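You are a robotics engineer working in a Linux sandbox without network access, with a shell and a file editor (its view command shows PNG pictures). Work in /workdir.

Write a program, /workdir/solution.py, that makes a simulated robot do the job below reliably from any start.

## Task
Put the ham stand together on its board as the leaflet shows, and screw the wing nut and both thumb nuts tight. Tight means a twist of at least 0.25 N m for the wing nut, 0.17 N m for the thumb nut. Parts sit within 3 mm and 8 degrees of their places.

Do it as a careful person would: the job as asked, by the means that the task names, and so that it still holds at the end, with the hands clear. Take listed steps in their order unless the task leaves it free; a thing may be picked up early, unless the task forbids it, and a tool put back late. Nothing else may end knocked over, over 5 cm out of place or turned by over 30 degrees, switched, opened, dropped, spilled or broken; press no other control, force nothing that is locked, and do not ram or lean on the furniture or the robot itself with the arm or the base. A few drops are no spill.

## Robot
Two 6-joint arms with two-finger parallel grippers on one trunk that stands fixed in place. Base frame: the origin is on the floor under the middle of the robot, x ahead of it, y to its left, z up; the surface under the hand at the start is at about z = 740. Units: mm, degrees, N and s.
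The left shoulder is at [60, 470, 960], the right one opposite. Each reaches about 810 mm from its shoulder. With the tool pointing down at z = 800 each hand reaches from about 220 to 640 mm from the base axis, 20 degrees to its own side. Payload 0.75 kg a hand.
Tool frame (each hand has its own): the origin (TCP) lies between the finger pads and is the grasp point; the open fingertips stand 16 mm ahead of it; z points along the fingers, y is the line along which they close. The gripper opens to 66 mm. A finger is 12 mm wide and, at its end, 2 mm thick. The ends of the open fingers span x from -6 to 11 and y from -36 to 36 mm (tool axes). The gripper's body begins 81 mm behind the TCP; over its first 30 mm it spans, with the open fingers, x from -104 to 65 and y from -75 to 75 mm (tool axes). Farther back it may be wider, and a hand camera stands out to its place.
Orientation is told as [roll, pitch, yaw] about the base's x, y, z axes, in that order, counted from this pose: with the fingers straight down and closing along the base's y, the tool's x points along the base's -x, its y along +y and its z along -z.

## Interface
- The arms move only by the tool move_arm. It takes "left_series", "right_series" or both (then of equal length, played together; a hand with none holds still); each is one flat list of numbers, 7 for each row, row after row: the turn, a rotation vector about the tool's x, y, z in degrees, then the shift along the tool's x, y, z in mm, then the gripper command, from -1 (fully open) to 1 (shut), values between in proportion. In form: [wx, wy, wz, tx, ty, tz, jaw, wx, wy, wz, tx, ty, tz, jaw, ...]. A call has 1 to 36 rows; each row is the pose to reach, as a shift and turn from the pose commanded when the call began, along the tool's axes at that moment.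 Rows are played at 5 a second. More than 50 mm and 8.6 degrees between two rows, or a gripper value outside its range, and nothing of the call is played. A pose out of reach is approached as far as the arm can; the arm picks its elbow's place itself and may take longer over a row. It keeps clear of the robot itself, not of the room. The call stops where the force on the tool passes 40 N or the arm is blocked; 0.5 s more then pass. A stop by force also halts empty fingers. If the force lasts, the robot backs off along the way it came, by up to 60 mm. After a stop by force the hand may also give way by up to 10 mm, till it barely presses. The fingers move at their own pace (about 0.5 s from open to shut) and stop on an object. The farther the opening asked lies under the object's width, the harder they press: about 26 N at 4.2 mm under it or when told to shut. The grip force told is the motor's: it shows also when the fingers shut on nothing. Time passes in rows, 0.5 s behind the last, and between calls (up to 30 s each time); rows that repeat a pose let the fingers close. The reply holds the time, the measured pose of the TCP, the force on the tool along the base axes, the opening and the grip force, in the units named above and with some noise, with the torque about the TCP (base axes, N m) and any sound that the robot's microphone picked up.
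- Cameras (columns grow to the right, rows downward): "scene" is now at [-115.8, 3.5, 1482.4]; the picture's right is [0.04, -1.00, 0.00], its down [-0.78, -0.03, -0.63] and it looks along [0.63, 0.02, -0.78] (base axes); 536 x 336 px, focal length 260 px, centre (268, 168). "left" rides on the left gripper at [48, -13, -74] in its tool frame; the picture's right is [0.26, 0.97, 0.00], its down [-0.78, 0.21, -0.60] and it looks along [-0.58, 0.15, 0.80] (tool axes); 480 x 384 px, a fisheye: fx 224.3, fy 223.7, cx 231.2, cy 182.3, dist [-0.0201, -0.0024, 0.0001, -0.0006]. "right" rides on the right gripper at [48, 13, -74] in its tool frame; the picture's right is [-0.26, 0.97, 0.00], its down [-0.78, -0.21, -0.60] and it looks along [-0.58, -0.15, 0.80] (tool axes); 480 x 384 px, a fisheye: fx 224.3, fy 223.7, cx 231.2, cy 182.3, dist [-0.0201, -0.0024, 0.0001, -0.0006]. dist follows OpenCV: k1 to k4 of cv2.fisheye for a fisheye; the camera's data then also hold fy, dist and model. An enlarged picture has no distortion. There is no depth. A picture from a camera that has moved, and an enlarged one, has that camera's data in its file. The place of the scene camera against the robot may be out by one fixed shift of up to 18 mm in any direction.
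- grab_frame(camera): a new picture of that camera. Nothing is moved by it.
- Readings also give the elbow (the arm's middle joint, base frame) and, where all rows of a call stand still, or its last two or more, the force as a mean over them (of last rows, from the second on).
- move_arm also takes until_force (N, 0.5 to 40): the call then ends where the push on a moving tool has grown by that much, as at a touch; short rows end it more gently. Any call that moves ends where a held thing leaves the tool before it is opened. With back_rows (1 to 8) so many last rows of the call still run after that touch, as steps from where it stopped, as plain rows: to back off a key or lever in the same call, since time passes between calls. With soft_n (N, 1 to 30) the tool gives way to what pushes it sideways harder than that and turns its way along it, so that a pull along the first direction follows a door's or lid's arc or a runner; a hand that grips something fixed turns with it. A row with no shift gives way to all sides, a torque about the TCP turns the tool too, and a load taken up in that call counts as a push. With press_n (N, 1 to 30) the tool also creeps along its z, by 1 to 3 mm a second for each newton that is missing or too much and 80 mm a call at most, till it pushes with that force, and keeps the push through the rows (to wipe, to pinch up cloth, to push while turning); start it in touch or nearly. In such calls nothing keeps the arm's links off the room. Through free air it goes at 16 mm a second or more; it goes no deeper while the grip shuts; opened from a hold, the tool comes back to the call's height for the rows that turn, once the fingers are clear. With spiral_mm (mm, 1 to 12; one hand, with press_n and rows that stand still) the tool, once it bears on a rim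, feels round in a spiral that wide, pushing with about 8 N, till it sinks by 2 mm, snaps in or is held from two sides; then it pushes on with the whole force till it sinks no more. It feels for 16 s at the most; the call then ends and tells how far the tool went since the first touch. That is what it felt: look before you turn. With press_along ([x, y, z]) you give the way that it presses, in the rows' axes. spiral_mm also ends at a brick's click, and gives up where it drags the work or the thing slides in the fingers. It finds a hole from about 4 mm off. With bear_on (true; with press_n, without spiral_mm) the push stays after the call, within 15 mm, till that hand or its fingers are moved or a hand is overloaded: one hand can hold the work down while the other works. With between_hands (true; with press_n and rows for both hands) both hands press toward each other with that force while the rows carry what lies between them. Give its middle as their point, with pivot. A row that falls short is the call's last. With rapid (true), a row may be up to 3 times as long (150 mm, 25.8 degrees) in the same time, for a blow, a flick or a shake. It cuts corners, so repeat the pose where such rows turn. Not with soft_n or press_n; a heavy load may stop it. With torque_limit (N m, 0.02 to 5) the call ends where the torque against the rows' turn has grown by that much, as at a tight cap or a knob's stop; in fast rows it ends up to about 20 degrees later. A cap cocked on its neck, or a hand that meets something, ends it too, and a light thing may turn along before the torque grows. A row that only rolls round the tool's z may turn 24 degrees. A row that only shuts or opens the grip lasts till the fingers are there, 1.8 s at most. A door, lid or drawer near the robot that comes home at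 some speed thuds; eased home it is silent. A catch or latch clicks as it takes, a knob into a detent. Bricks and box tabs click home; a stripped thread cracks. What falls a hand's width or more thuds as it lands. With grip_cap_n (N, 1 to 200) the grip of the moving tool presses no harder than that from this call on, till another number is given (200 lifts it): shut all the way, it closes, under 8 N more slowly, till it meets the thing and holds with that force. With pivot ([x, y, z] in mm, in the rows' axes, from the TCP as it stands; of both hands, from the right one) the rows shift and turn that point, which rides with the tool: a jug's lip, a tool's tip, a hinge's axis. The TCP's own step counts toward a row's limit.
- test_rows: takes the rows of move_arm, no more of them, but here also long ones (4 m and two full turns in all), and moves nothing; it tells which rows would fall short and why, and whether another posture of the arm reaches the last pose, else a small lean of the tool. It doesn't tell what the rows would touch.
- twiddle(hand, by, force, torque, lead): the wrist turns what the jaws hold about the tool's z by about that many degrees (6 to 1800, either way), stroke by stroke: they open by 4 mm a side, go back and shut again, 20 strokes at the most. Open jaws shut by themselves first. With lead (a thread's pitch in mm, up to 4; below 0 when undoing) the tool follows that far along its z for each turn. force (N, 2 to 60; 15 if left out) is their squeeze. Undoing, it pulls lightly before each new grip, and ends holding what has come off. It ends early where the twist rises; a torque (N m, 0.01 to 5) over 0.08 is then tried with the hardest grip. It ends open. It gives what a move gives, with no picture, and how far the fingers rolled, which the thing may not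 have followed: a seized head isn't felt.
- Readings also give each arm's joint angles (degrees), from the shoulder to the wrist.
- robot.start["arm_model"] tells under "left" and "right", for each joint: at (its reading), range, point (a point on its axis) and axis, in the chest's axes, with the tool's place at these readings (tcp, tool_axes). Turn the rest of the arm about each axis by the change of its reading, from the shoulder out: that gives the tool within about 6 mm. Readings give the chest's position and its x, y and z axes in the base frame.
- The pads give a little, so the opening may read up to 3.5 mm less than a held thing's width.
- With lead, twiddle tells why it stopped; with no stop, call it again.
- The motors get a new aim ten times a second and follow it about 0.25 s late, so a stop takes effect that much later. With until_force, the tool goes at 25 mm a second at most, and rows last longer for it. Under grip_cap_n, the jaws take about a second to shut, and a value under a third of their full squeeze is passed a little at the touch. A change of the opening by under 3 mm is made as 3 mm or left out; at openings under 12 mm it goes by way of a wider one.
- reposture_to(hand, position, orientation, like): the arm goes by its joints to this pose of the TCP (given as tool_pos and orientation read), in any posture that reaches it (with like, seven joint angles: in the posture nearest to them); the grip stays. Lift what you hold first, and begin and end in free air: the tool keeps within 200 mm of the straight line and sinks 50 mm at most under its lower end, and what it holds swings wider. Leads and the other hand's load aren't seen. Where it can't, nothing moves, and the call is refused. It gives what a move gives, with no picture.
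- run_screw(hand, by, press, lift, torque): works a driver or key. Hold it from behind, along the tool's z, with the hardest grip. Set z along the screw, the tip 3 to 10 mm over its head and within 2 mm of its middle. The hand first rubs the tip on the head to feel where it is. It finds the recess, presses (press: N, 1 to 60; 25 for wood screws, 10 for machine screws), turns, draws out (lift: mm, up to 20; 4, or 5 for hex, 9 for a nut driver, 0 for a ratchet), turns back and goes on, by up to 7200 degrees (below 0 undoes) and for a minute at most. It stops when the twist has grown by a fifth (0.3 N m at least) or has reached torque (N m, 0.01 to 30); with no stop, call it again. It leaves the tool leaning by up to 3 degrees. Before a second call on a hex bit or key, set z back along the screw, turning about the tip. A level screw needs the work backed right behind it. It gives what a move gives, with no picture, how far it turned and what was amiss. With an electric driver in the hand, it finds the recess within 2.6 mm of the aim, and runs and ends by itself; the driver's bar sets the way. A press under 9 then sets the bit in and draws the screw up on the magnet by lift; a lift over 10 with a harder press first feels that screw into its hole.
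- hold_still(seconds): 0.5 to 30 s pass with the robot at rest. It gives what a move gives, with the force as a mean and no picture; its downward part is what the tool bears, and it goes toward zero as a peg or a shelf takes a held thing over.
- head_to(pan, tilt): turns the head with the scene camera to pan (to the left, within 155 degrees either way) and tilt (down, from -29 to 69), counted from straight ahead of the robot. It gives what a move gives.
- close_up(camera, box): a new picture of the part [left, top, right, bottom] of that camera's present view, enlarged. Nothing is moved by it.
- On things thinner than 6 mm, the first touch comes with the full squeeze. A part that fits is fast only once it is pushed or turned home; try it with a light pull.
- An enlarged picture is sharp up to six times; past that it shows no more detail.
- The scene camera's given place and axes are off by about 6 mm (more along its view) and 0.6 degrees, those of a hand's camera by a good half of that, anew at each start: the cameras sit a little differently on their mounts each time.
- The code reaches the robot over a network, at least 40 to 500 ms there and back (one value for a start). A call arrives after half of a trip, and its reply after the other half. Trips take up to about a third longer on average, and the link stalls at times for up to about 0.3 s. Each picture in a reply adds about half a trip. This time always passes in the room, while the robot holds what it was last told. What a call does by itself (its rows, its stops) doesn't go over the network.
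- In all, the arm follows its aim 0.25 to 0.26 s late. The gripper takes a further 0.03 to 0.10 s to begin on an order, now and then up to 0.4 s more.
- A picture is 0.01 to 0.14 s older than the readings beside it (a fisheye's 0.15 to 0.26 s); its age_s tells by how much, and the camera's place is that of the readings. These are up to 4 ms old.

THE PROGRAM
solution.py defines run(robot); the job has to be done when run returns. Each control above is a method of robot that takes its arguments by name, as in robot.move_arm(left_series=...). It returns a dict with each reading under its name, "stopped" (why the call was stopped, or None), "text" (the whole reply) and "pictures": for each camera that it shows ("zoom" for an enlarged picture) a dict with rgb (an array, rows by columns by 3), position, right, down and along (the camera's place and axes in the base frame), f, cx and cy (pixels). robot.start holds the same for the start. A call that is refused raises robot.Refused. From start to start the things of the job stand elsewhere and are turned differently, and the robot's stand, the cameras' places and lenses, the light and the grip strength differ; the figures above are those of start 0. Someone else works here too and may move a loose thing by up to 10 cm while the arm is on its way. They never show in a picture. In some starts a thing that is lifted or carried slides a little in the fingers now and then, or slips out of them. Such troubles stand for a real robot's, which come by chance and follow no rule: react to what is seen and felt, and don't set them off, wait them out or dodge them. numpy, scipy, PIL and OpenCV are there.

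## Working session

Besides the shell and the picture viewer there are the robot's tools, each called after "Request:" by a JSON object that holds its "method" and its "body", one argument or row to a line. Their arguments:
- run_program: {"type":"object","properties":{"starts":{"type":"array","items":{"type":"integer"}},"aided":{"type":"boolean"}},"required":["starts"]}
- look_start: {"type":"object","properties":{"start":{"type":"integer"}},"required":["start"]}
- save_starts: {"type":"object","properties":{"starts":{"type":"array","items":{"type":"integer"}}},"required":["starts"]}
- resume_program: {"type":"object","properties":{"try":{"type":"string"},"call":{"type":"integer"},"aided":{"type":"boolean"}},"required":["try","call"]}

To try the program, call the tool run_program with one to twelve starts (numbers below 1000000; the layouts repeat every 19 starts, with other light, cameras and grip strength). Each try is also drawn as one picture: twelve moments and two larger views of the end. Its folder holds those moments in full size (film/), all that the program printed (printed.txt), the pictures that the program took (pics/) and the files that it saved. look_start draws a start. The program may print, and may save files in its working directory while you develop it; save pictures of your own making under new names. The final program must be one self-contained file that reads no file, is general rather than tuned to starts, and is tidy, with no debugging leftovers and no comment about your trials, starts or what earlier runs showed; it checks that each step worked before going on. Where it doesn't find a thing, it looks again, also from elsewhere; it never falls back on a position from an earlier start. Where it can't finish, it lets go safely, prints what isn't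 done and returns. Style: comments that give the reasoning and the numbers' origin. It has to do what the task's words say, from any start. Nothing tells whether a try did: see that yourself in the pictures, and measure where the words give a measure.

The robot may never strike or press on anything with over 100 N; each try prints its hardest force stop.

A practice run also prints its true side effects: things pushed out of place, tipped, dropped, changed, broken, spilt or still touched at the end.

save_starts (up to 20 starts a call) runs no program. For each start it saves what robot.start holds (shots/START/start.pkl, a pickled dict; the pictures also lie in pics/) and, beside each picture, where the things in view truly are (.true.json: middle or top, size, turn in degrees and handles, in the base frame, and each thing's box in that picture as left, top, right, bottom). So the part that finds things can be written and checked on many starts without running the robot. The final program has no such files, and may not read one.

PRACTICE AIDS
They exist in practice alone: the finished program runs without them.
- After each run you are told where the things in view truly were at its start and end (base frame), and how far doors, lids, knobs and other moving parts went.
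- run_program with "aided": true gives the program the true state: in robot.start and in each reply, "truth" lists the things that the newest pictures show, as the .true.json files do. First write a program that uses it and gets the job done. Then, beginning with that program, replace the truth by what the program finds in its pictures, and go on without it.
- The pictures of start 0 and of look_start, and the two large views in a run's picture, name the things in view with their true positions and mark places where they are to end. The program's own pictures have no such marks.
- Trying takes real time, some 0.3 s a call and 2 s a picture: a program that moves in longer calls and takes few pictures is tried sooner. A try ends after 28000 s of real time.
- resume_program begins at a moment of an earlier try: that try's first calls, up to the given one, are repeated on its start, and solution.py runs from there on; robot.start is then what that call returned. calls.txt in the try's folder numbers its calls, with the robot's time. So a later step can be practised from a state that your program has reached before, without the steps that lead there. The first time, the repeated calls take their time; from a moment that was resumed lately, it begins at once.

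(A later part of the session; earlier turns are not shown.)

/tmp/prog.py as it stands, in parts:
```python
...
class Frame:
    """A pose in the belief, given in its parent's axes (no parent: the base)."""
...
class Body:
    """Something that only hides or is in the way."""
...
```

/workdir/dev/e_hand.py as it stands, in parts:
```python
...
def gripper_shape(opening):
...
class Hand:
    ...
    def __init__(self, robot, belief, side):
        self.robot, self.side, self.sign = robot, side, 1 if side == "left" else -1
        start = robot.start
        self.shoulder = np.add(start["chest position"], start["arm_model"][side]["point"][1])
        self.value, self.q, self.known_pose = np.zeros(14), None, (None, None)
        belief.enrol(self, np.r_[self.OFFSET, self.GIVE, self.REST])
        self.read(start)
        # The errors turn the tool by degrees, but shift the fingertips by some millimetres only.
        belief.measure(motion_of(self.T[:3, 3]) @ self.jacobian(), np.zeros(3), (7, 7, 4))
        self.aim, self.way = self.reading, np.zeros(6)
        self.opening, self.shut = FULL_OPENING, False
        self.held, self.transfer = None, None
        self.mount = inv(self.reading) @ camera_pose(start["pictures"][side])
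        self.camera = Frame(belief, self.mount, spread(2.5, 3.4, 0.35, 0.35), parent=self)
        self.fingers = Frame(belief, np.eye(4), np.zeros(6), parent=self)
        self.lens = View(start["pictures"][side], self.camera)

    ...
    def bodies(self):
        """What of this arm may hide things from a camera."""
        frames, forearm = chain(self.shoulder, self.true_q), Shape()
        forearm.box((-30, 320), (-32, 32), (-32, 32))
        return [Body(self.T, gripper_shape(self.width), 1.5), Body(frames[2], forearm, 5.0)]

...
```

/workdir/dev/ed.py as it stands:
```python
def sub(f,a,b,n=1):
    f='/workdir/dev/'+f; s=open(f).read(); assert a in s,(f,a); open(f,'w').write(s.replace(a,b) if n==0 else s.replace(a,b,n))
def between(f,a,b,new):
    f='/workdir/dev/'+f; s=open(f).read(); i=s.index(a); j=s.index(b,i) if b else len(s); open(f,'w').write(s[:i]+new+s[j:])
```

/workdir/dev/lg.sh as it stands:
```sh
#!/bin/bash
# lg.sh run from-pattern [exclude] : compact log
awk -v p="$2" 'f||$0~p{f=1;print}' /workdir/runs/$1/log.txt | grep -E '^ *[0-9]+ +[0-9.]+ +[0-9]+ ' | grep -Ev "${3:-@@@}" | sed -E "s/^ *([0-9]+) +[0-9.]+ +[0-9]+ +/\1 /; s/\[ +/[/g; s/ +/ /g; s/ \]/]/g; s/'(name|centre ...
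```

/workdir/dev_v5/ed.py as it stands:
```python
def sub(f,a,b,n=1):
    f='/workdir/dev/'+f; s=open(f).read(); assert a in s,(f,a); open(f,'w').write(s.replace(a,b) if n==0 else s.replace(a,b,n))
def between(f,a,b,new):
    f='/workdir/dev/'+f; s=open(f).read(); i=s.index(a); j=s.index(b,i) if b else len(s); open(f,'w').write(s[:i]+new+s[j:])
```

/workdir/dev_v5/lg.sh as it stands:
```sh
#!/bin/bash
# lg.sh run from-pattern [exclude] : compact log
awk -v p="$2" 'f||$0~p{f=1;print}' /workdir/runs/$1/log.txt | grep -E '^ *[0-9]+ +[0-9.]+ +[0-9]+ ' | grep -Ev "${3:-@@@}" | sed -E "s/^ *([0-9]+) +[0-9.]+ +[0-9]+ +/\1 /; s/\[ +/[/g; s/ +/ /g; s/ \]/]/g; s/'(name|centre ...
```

View /tmp/m.jpg

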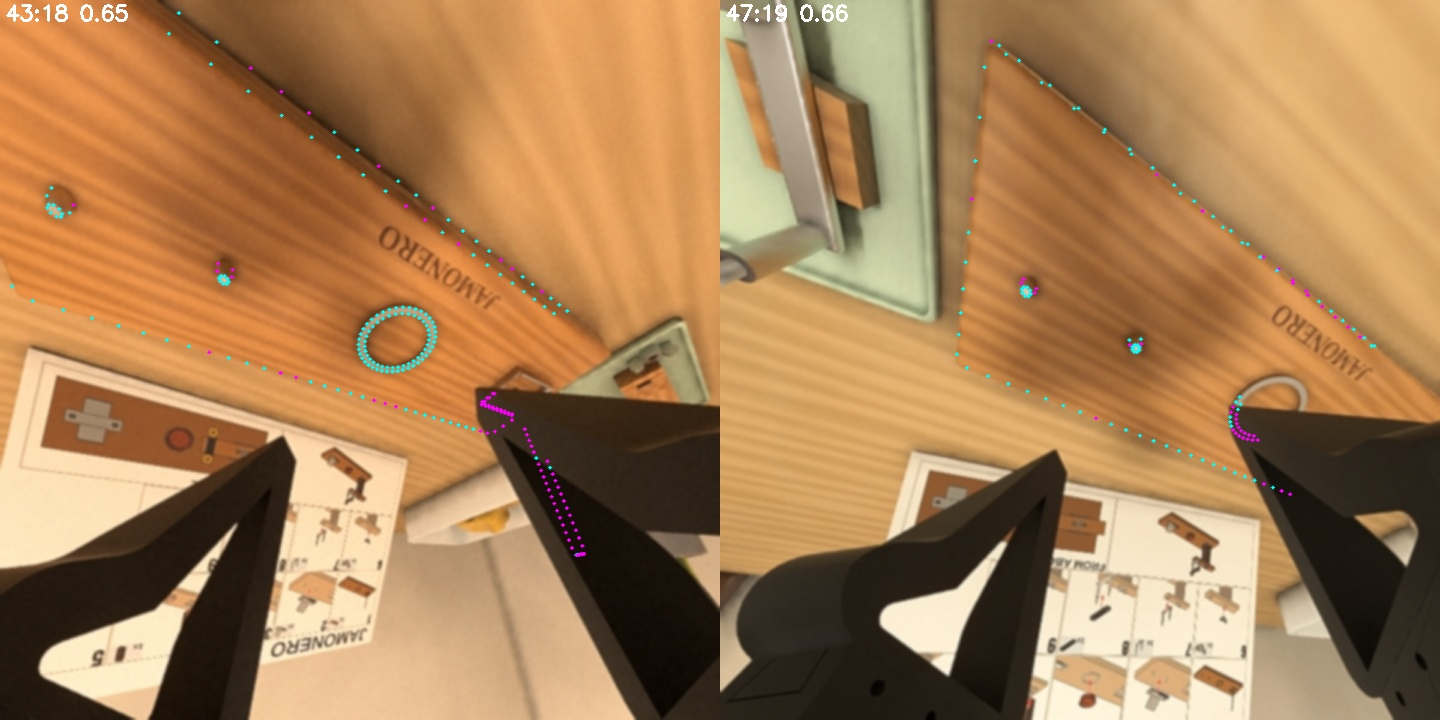

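```bash
cd /workdir/dev; python3 - <<'EOF'
from ed import *
sub('e_hand.py','''        self.fingers = Frame(belief, np.eye(4), np.zeros(6), parent=self)
''','''        self.fingers, self.gripper = (Frame(belief, np.eye(4), np.zeros(6), parent=self) for _ in range(2))
''')
sub('e_hand.py','''        return [Body(self.T, gripper_shape(self.width), 1.5), Body(frames[2], forearm, 5.0)]''','''        self.gripper.shape, self.gripper.veil = gripper_shape(self.width), 1.5
        return [self.gripper, Body(frames[2], forearm, 5.0)]''')
EOF
python3 t21.py 43 51 48 & python3 t21.py 47 59; wait; time python3 t22.py 43 51 48 47 59
```

```text
47 20 [533.8 -24.9 740. ]
59 20 [532.74 -19.   739.97]
43 20 [518.4   82.52 739.91]
51 20 [463.56 -55.14 739.99]
48 20 [463.61  -3.02 739.99]
43 0:0.93/0.93:0 4:0.90/0.90:1 5:0.95/0.96:2 9:0.83/0.84:2 10:0.75/0.82:8 11:0.89/0.91:2 12:0.85/0.86:1 13:0.90/0.90:1 14:0.90/0.90:4 15:0.84/0.83:1 16:0.87/0.88:1 17:0.87/0.87:0 18:0.87/0.87:1 19:0.80/0.79:2 t 0.41
    [array([ 0.1, -0.2,  0.1,  1.6,  0.1, -0.2, -0. ,  0. ]), array([ 0.2, -0. , -0. ,  1.1, -2.1,  5.7, -0.1, -0. ])] [510.82  98.26 739.9 ]
51 0:0.81/0.82:0 4:0.89/0.89:1 5:0.90/0.94:4 9:0.89/0.90:4 10:0.81/0.82:1 11:0.87/0.86:0 12:0.81/0.82:1 13:0.94/0.96:2 14:0.88/0.87:1 15:0.80/0.81:3 16:0.82/0.83:4 17:0.81/0.85:10 18:0.91/0.93:4 19:0.86/0.90:6 t 0.38
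    [array([ 1.5, -0.1, -0.4, -3.7, -1.4, -3.6, -0.1,  0. ]), array([-0.3, -0.7,  0.7,  1. , -4. ,  0.5, -0.1,  0.2])] [473.79 -47.48 739.99]
48 0:0.77/0.76:1 4:0.87/0.85:2 5:0.89/0.91:3 9:0.84/0.88:0 10:0.82/0.82:2 11:0.85/0.86:1 12:0.82/0.82:3 13:0.90/0.90:0 14:0.84/0.83:3 15:0.73/0.78:8 16:0.87/0.89:3 17:0.81/0.87:5 18:0.92/0.93:5 19:0.79/0.83:8 t 0.34
    [array([-1.4, -0.2, -0.1,  3.1, -2.4,  1.7, -0. ,  0. ]), array([-2.6, -0.2, -0.4,  6.1,  0.9, -1.9, -0.1,  0. ])] [460.72 -21.9  740.18]
47 0:0.65/0.77:5 4:0.90/0.89:1 5:0.85/0.87:3 9:0.88/0.87:1 10:0.74/0.85:11 11:0.75/0.82:1 12:0.76/0.78:9 13:0.86/0.93:4 14:0.86/0.89:4 15:0.80/0.79:2 16:0.91/0.91:1 17:0.87/0.87:2 18:0.92/0.94:3 19:0.83/0.84:2 t 0.36
    [array([ 0.2,  0.1, -0.1,  1.2,  1.7, -1.7, -0.1, -0.1]), array([-0.2, -0.2,  0. ,  2.1, -0.7,  1. , -0.1,  0. ])] [513.56 -15.8  739.97]
59 0:0.65/0.66:3 4:0.87/0.88:1 5:0.91/0.89:1 9:0.88/0.88:1 10:0.64/0.74:7 11:0.73/0.74:1 12:0.78/0.69:1 13:0.84/0.83:1 14:0.88/0.88:0 15:0.80/0.78:1 16:0.88/0.86:1 17:0.81/0.83:2 18:0.91/0.89:2 19:0.76/0.77:2 t 0.36
    [array([-0.8, -0.3,  0.2,  3. , -0.1, -0.7,  0.2, -0.1]), array([ 1.1,  0. , -0. , -1.8, -1.6, -1.8, -0. , -0. ])] [518.72 -20.26 739.86]
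real	0m42.791s
user	0m41.535s
sys	0m1.248s
```

```bash
cd /workdir; grep -h " down " runs/029_start*/log.txt | awk '{print $5,$6,$NF}' | sed 's/\[.* / /' | awk '{k=$1; a[k]=a[k]" "$NF} END{for(k in a) print k,a[k]}'; grep -h " width " runs/029_start*/log.txt | awk '{k=$7; a[k]=a[k]" "$5} END{for(k in a) print k":",a[k]}'; grep -h " fitted " runs/029_start*/log.txt | cut -c20-120 | sort | head -70
```

```text
yoke  7.10 7.70 4.00 1.90 6.20
cradle  11.10 10.20 8.70 10.80 12.70 9.20 11.40 12.30
dish  12.50 15.10 11.80 13.60 12.00 11.00 12.40 13.70
the  ['fit']
upright  10.80 0.90 3.60 15.90 15.70 14.70 12.80 2.30 3.20 14.60 17.80
arm  11.70 11.00 11.60 9.00 13.10 13.60 1.50 3.00 13.10 2.00 4.90 11.10 12.70
thumb  7.80 3.90 7.80 10.80 5.90 7.40 7.60 6.40 8.30 13.50 5.10 1.50 16.50 -0.40 -1.10
wing  13.60 12.00 12.40 12.90
clamp  12.70 12.90 14.00
8:  6.00 7.70 5.80 7.60 5.60 7.80 5.90 7.80 5.90 7.70 5.90 7.70 5.60 7.60 5.90 7.70
11:  10.20 10.10 10.10 10.10
17:  15.80 15.90
20:  19.10 18.90 18.90 18.80 18.80 19.10 18.90 18.90 0.00 0.00 18.90 18.90 18.90
24:  22.30 23.60 22.30 22.30 22.20 23.80 22.00 22.00 23.60 24.00 24.00 24.00 24.00 23.80 23.50 23.50 23.80 22.20 23.40 23.70 23.30
40:  39.80 39.50 39.80 39.80 39.70 39.70 39.70 39.50 39.80 39.60 39.60 39.90 39.50 39.50 39.50 39.80 39.60 39.80 39.50
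41:  40.20 40.30 40.30 40.20 40.00
44:  43.50 43.60 43.70 43.30 43.60 43.40 43.40 43.60
58:  54.90 55.00 55.20 56.80 55.00 54.90 56.30 55.00
 fitted arm [ 0.99 -0.09  1.1 ] [ 0.24 -0.08 -0.13]
 fitted arm [-0.27  0.43  1.85] [ 0.17 -0.04  0.14]
 fitted arm [-0.28  0.26  2.98] [ 0.06 -0.07  1.26]
 fitted arm [-0.3   0.07  3.12] [ 0.06 -0.05  1.47]
 fitted arm [-0.64  0.65  1.04] [0.36 0.03 0.06]
 fitted arm [-0.7  -0.13  2.69] [ 0.07 -0.    0.64]
 fitted arm [0.01 0.09 1.36] [ 0.34  0.05 -0.3 ]
 fitted arm [0.05 0.75 0.97] [ 0.43  0.13 -0.34]
 fitted arm [1.05 0.28 1.41] [0.52 0.33 0.46]
 fitted clamp bar [ 0.46 -0.22  0.07] [-1.01 -1.22 -0.13]
 fitted clamp bar [ 0.65 -0.33 -0.25] [ 0.83  0.25 -0.16]
 fitted clamp bar [ 0.97 -0.17  0.25] [-0.13 -0.45  0.01]
 fitted cradle [-0.01 -0.18 -0.07] [ 0.87 -0.36  0.11]
 fitted cradle [-0.11 -0.85  0.66] [-0.45  0.05 -0.09]
 fitted cradle [-0.14  0.45  0.04] [0.06 0.49 0.16]
 fitted cradle [-0.49  0.07  0.02] [-0.39 -0.01 -0.36]
 fitted cradle [-0.7   0.8  -0.65] [-0.39  0.1  -0.17]
 fitted cradle [-0.76  0.58  0.09] [0.16 0.04 0.6 ]
 fitted cradle [-0.91  0.8   0.84] [-0.04  0.4  -0.04]
 fitted cradle [0.58 0.74 0.52] [0.6  0.26 0.51]
 fitted dish [-0.39  0.58  1.5 ] [-0.11 -0.34  0.61]
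 fitted dish [-0.47  0.86  1.67] [-0.22  0.23  0.09]
 fitted dish [-0.47  1.62  1.59] [-0.17  0.19  0.02]
 fitted dish [-0.67  1.4   1.55] [-0.18 -0.51  0.06]
 fitted dish [0.34 1.65 1.23] [ 0.38 -0.91 -0.11]
 fitted dish [0.65 0.39 1.56] [-0.18  0.56 -0.06]
 fitted dish [0.91 0.86 1.4 ] [ 0.22 -0.78  0.19]
 fitted dish [0.99 0.76 1.16] [-0.09 -0.09  0.17]
 fitted thumb nut [ 0.2 -0.1  5.6] [   1.77    1.75 -178.34]
 fitted thumb nut [-0.08  0.33  5.24] [ -1.7   -1.1  175.54]
 fitted thumb nut [-0.25  0.07  5.7 ] [  2.08   1.13 179.66]
 fitted thumb nut [0.14 0.1  5.91] [ -1.75  -1.08 176.11]
 fitted thumb nut [0.15 0.07 5.56] [   1.12    1.66 -179.31]
 fitted upright [ 0.02 -1.09 -0.09] [-0.36 -0.06 -0.21]
 fitted upright [ 0.21 -0.28  0.03] [-0.09 -0.12  0.21]
 fitted upright [ 0.86 -0.57  0.06] [-0.11 -0.16  0.28]
 fitted upright [-0.09  0.05  1.79] [ 0.07  0.01 -0.77]
 fitted upright [-0.25 -0.31  1.54] [ 0.06 -0.02 -0.02]
 fitted upright [0.37 0.8  0.16] [ 0.06 -0.1  -0.05]
 fitted upright [0.69 0.06 0.86] [-0.02  0.05  0.02]
 fitted wing nut [-0.09  0.    7.42] [  -0.29   -0.34 -179.15]
 fitted wing nut [-0.13 -0.05  7.62] [   0.19    0.82 -178.44]
 fitted wing nut [-0.15  0.02  7.36] [  0.66   0.75 179.68]
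 fitted wing nut [-0.2   0.05  7.75] [   0.66    0.64 -179.46]
 fitted yoke [ -7.25 -28.02   3.23] [-6.32 -4.72  1.32]
 fitted yoke [-0.24 -0.26  0.28] [-0.04  0.31 -0.6 ]
 fitted yoke [-0.43  0.55 -0.47] [ 0.02  0.1  -1.57]
 fitted yoke [-0.54  1.4   0.1 ] [ 0.22  0.17 -1.39]
```

```bash
cd /workdir; W=170 dev/lg.sh 029_start44 'fetch yoke' | head -75
```

```text
426 fetch yoke right lean 45 w 11 cost 2.30 [384. -211. 748.] to [315. 156. 911.]
426 travel left [250. 560. 1100.] via 0 18
427 travel right [347. -217. 901.] via 0 18
429 v198 right 0.85 yoke:167:0.85 moved [2.9 0.9]
430 arrive right [-0.6 -0.5 -0.1] 0.25 2.60
431 v199 right 0.87 yoke:183:0.87 moved [0.49 0.08]
432 arrive right [0.1 0.2 0.2] 0.40 2.80
433 v200 right 0.85 yoke:142:0.85 moved [0.66 0.11]
433 grasp yoke miss [-0.74 -0.28 -0.38] 0.43
434 width 10.20 of 11 25.30
436 v201 right 0.48 yoke:89:0.48 moved [2.01 1.56]
436 v202 right 0.64 yoke:78:0.64 moved [11.93 1.69]
436 v203 right 0.85 yoke:68:0.85 moved [9.87 1.19]
436 in hand [-57.5 35.2 66.6] 10.20
436 travel right [279. 150. 1029.] via 2 18
438 v204 right 0.19 yoke:54:0.19 moved [0.4 0.22]
438 v205 right 0.56 yoke:38:0.56 moved [17.11 8.53]
438 v206 right 0.47 yoke:45:0.47 moved [27.39 12.65]
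438 v207 right 0.41 yoke:40:0.41 moved [18.62 6.23]
438 v208 right 0.67 yoke:32:0.67 moved [20.63 10.32]
438 v209 right 0.45 yoke:63:0.45 moved [20.03 6.25]
438 v210 right 0.61 yoke:31:0.61 moved [26.25 10.23]
438 v211 right 0.35 yoke:65:0.35 moved [22.26 5.07]
438 v212 right 0.48 yoke:39:0.48 moved [10.42 2.96]
438 v213 right 0.52 yoke:41:0.52 moved [19.71 7.84]
438 v214 right 0.42 yoke:54:0.42 moved [5.09 7.73]
438 v215 right 0.39 yoke:28:0.39 moved [1.86 12.58]
438 v216 right 0.38 yoke:66:0.38 moved [8.94 9.21]
438 v217 right 0.60 yoke:19:0.60 moved [29.98 10.39]
438 v218 right 0.38 yoke:98:0.38 moved [10.1 8.6]
438 v219 right 0.43 yoke:39:0.43 moved [35.53 15.89]
438 v220 right 0.43 yoke:39:0.43 moved [36.27 14.63]
438 v221 right 0.41 yoke:35:0.41 moved [37.41 18.37]
438 v222 right 0.20 yoke:42:0.20 moved [17.55 5.23]
438 v223 right 0.26 yoke:38:0.26 moved [34.18 16.17]
438 v224 right 0.21 yoke:19:0.21 moved [46.21 17.48]
438 v225 right 0.40 yoke:69:0.40 moved [31.19 18.21]
438 in hand [-85. 41.6 67.6] 3.40
438 v226 right 0.80 board:16:0.71 upright:21:0.97 arm:49:0.88 wing nut:32:0.61 moved [2.24 0.58]
439 v227 scene 0.75 board:37:0.96 upright:41:0.92 arm:175:0.88 wing nut:86:0.64 yoke:100:0.47 moved [0.51 0.49]
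439 line up yoke [19.25 5.4 -12.09] miss 22.59 doubt 1.39
440 arrive right [3.8 0.7 -11.3] 0.99 1.30
441 arrive right [0.5 -0.9 -0.6] 0.27 1.60
442 arrive right [0.2 -0.1 -0.5] 0.22 2.10
443 v228 right 0.71 yoke:32:0.71 moved [0.55 0.12]
443 v229 right 0.73 yoke:34:0.73 moved [3.62 1.25]
443 in hand [-83.6 39.5 67.2] 3.40
443 v230 right 0.80 board:15:0.73 upright:10:0.90 arm:46:0.92 wing nut:31:0.61 moved [1.46 0.17]
444 v231 scene 0.72 board:38:0.95 upright:42:0.96 arm:193:0.89 wing nut:86:0.63 yoke:127:0.35 moved [0.09 0.01]
444 v232 scene 0.72 board:38:0.96 upright:42:0.97 arm:193:0.89 wing nut:86:0.63 yoke:127:0.36 moved [0.13 0.01]
444 line up yoke [-0.3 0.35 2.11] miss 0.63 doubt 1.14
445 entered yoke [-0.2 0.26 10.87] of 18 1.60
446 v233 right 0.64 yoke:32:0.64 moved [0.19 0.06]
446 v234 right 0.72 yoke:36:0.72 moved [3.71 0.69]
446 in hand [-81. 40.5 64.8] 3.40
446 v235 right 0.78 board:17:0.67 upright:12:0.92 arm:47:0.93 wing nut:32:0.59 moved [0.17 0.04]
447 v236 scene 0.81 board:38:0.94 upright:53:0.98 arm:194:0.91 wing nut:86:0.64 yoke:113:0.64 moved [0.11 0.03]
449 v237 right 0.66 yoke:37:0.66 moved [0.73 0.12]
449 v238 right 0.72 yoke:38:0.72 moved [1.95 0.84]
449 v239 right 0.77 yoke:33:0.77 moved [5.39 2.32]
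449 in hand [-80.2 44.8 71.9] 3.40
449 v240 right 0.80 board:15:0.62 upright:17:1.00 arm:44:0.92 wing nut:29:0.59 moved [0.39 0.13]
450 v241 scene 0.80 board:37:0.93 upright:37:0.99 arm:215:0.88 wing nut:87:0.69 yoke:128:0.63 moved [0.08 0.01]
450 line up yoke [-6.27 3.59 10.44] miss 9.47 doubt 1.36
451 arrive right [-3. -6. -12.9] 0.11 1.40
452 arrive right [-4.5 -7.5 -0.4] 0.94 -2.40
453 arrive right [-4.3 -8.5 -1.9] 0.89 -1.30
454 arrive right [-3.7 -8.3 -5.3] 0.23 0.50
455 v242 right 0.78 yoke:34:0.78 moved [0.6 0.29]
455 in hand [-79.1 45.3 72.1] 3.40
455 v243 right 0.76 board:18:0.74 arm:39:0.93 wing nut:31:0.56 moved [1.75 0.24]
456 v244 scene 0.83 board:39:0.92 upright:53:0.96 arm:179:0.93 wing nut:74:0.62 yoke:135:0.74 moved [0.14 0.02]
456 line up yoke [8.11 -3.47 -1.94] miss 9.02 doubt 1.08
457 arrive right [-3.8 -5.8 -4.2] 0.21 0.00
458 arrive right [-4. -8. -2.3] 0.43 -1.10
```

```bash
cd /workdir; for s in 029_start46 029_start69 029_start47; do echo == $s; grep TRUTH runs/$s/log.txt | tail -11 | cut -c20-110; grep -E " report | tight " runs/$s/log.txt | cut -c20-110; done; cat shots/0/pics/*scene*.true.json | head -c 1500
```

```text
== 029_start46
 TRUTH thumb nut [-82.1 -34.6 275. ] -50.00 {'tilt': 0, 'foot_top_z': [1009.0, 1021.0]}
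 TRUTH board [365.0, 38.0, 844.0] -84.00
 TRUTH hip cradle [149.8  -0.7  49. ] -1.00 {'tilt': 0, 'foot_top_z': [770.0, 808.0]}
 TRUTH drip dish [-9.9  1.  40. ] -13.00 {'tilt': 0, 'foot_top_z': [770.0, 790.0]}
 TRUTH dark upright [-164.8    1.2  106. ] 0.00 {'tilt': 0, 'foot_top_z': [770.0, 922.0]}
 TRUTH stand arm [-150.6    1.8  180. ] 0.00 {'tilt': 0, 'foot_top_z': [910.0, 930.0]}
 TRUTH hoof yoke [-81.3   1.5 224. ] -5.00 {'tilt': 0, 'foot_top_z': [912.0, 1016.0]}
 TRUTH clamp bar [-81.3   1.5 258. ] 84.00 {'tilt': 0, 'foot_top_z': [992.0, 1004.0]}
 TRUTH wing nut [-164.8    1.2  200. ] -50.00 {'tilt': 0, 'foot_top_z': [930.0, 950.0]}
 TRUTH thumb nut [-77.5  37.3 270. ] -13.00 {'tilt': 0, 'foot_top_z': [1004.0, 1016.0]}
 TRUTH thumb nut [-84.1 -34.4 270. ] -69.00 {'tilt': 0, 'foot_top_z': [1004.0, 1016.0]}
 tight wing nut 5.69 [ 0.01 -0.06  0.22] yoke 171.56
 tight thumb nut 4.18 [ 0.07 -0.2   3.84] yoke -5.12
 tight thumb nut 5.64 [ 0.03 -0.12  4.35] yoke -1.82
 report cradle 0.78 [ 0.03 -0.02 -0.01] 0.36
 report dish 0.93 [0.27 1.62 0.03] 0.16
 report upright 0.90 [ 0.32 -0.36 -0.03] 0.58
 report arm 0.89 [-0.86  0.72  0.15] 0.60
 report wing nut 0.82 [-0.29 -0.12  0.09] 27.01
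 report yoke 0.79 [-0.75  0.63  0.11] 4.48
 report clamp bar 0.91 [ 0.24 -0.06 -0.05] 1.78
 report thumb nut 0.86 [-0.13 -0.15 -0.13] 1.15
 report thumb nut 0.80 [-0.04  0.09  0.23] 54.71
== 029_start69
 TRUTH thumb nut [-76.7  36.7 270. ] -83.00 {'tilt': 0, 'foot_top_z': [1004.0, 1016.0]}
 TRUTH board [325.0, 73.0, 844.0] -91.00
 TRUTH hip cradle [149.   -1.4  49. ] 0.00 {'tilt': 0, 'foot_top_z': [770.0, 808.0]}
 TRUTH drip dish [-10.    0.8  40. ] 0.00 {'tilt': 0, 'foot_top_z': [770.0, 790.0]}
 TRUTH dark upright [-164.     1.1  106. ] 0.00 {'tilt': 0, 'foot_top_z': [770.0, 922.0]}
 TRUTH stand arm [-150.     1.4  180. ] 0.00 {'tilt': 0, 'foot_top_z': [910.0, 930.0]}
 TRUTH hoof yoke [-80.    0.6 224. ] -4.00 {'tilt': 0, 'foot_top_z': [912.0, 1016.0]}
 TRUTH clamp bar [-80.    0.6 258. ] 86.00 {'tilt': 0, 'foot_top_z': [992.0, 1004.0]}
 TRUTH wing nut [-165.     1.1  200. ] 54.00 {'tilt': 0, 'foot_top_z': [930.0, 950.0]}
 TRUTH thumb nut [-82.4 -34.4 270. ] -37.00 {'tilt': 0, 'foot_top_z': [1004.0, 1016.0]}
 TRUTH thumb nut [-76.7  36.7 270. ] -82.00 {'tilt': 0, 'foot_top_z': [1004.0, 1016.0]}
 tight wing nut 5.71 [ 0.01 -0.05  0.39] yoke 174.49
 tight thumb nut 5.56 [ 0.1  -0.19  3.55] yoke -5.76
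 tight thumb nut 5.49 [ 0.04 -0.16  4.01] yoke -2.85
 report cradle 0.83 [-0.58  0.38 -0.  ] 0.31
 report dish 0.94 [0.3  2.07 0.05] 0.20
 report upright 0.93 [-0.5   1.78  0.03] 0.52
 report arm 0.91 [0.25 0.15 0.08] 0.65
 report wing nut 0.00 [ 0.04 -0.14  0.05] 82.39
 report yoke 0.85 [-0.01  0.25  0.12] 4.38
 report clamp bar 0.86 [-0.12  0.59 -0.09] 0.35
 report thumb nut 0.83 [-0.08 -0.01  0.06] 21.57
 report thumb nut 0.79 [ 0.17 -0.13  0.26] 1.43
== 029_start47
 TRUTH clamp bar [-80.    1.4 258. ] 88.00 {'tilt': 0, 'foot_top_z': [992.0, 1004.0]}
 TRUTH wing nut [-165.     0.9  200. ] 48.00 {'tilt': 0, 'foot_top_z': [930.0, 950.0]}
 TRUTH board [352.0, 10.0, 844.0] -89.00
 TRUTH hip cradle [150.   -0.6  49. ] 0.00 {'tilt': 0, 'foot_top_z': [770.0, 808.0]}
 TRUTH drip dish [-10.    2.2  40. ] 59.00 {'tilt': 0, 'foot_top_z': [770.0, 790.0]}
 TRUTH dark upright [-164.     1.9  106. ] -1.00 {'tilt': 0, 'foot_top_z': [770.0, 922.0]}
 TRUTH stand arm [-150.     1.6  180. ] -1.00 {'tilt': 0, 'foot_top_z': [910.0, 930.0]}
 TRUTH hoof yoke [-79.    0.4 224. ] -3.00 {'tilt': 0, 'foot_top_z': [912.0, 1016.0]}
 TRUTH clamp bar [-80.    1.4 258. ] 87.00 {'tilt': 0, 'foot_top_z': [992.0, 1004.0]}
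 TRUTH wing nut [-165.     0.9  200. ] 48.00 {'tilt': 0, 'foot_top_z': [930.0, 950.0]}
 TRUTH thumb nut [-77.4  36.4 275. ] 2.00 {'tilt': 0, 'foot_top_z': [1009.0, 1021.0]}
 tight wing nut 5.67 [-0.   -0.    0.24] yoke -179.83
 tight thumb nut 3.20 [-0.08  0.23  3.64] yoke -5.18
 report cradle 0.83 [-0.71  0.64  0.  ] 0.12
 report dish 0.95 [-0.75  0.8   2.4 ] 0.24
 report upright 0.88 [ 0.34  0.17 -0.  ] 0.48
 report arm 0.97 [-0.17  0.24  0.11] 0.39
 report wing nut 0.83 [-0.01  0.21  0.11] 25.23
 report yoke 0.85 [-0.17 -0.07  0.  ] 4.84
 report clamp bar 0.93 [ 0.13  0.77 -0.13] 0.64
 report thumb nut 0.81 [ 0.13 -0.01  1.02] 118.91
{"time_s": 0.0, "things": [{"name": "ham stand board", "centre": [524.0, -22.0, 844.0], "size": [440.0, 150.0, 208.0], "yaw": -89.0, "tilt": 0, "foot_top_z": [740.0, 948.0], "box": [220, 142, 345, 180]}, {"name": "hip cradle", "centre": [501.0, -389.0, 765.0], "size": [94.0, 94.0, 39.0], "yaw": -91.0, "tilt": 0, "foot_top_z": [746.0, 784.0], "box": [370, 154, 396, 174]}, {"name": "drip dish", "centre": [522.0, 312.0, 756.0], "size": [58.0, 58.0, 20.0], "yaw": 92.0, "tilt": 0, "foot_top_z": [746.0, 766.0], "box": [185, 154, 201, 168]}, {"name": "dark upright", "centre": [480.0, 446.0, 822.0], "size": [50.0, 40.0, 152.0], "yaw": 76.0, "tilt": 0, "foot_top_z": [746.0, 898.0], "box": [131, 139, 164, 176]}, {"name": "stand arm", "centre": [414.0, 368.0, 756.0], "size": [180.0, 40.0, 20.0], "yaw": -86.0, "tilt": 0, "foot_top_z": [746.0, 766.0], "box": [143, 177, 198, 191]}, {"name": "hoof yoke", "centre": [493.0, -315.0, 800.0], "size": [16.0, 84.0, 104.0], "yaw": -90.0, "tilt": 0, "foot_top_z": [748.0, 852.0], "box": [359, 144, 373, 177]}, {"name": "clamp bar", "centre": [318.0, -270.0, 746.0], "size": [96.0, 20.0, 12.0], "yaw": -117.0, "tilt":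 0, "foot_top_z": [740.0, 752.0], "box": [343, 204, 375, 223]}, {"name": "wing nut", "centre": [489.0, 383.0, 756.0], "size": [41.0, 17.0, 20.0], "yaw": 114.0, "tilt": 0, "foot_top_z": [746.0, 766.0], "box": [166, 164, 178, 171]}, {"name": "thumb nut", "centre": [338.0, -369.0, 746.0], "size": [25.0, 25.0, 12.0], "yaw": 136.0, "tilt": 0, "fo
```

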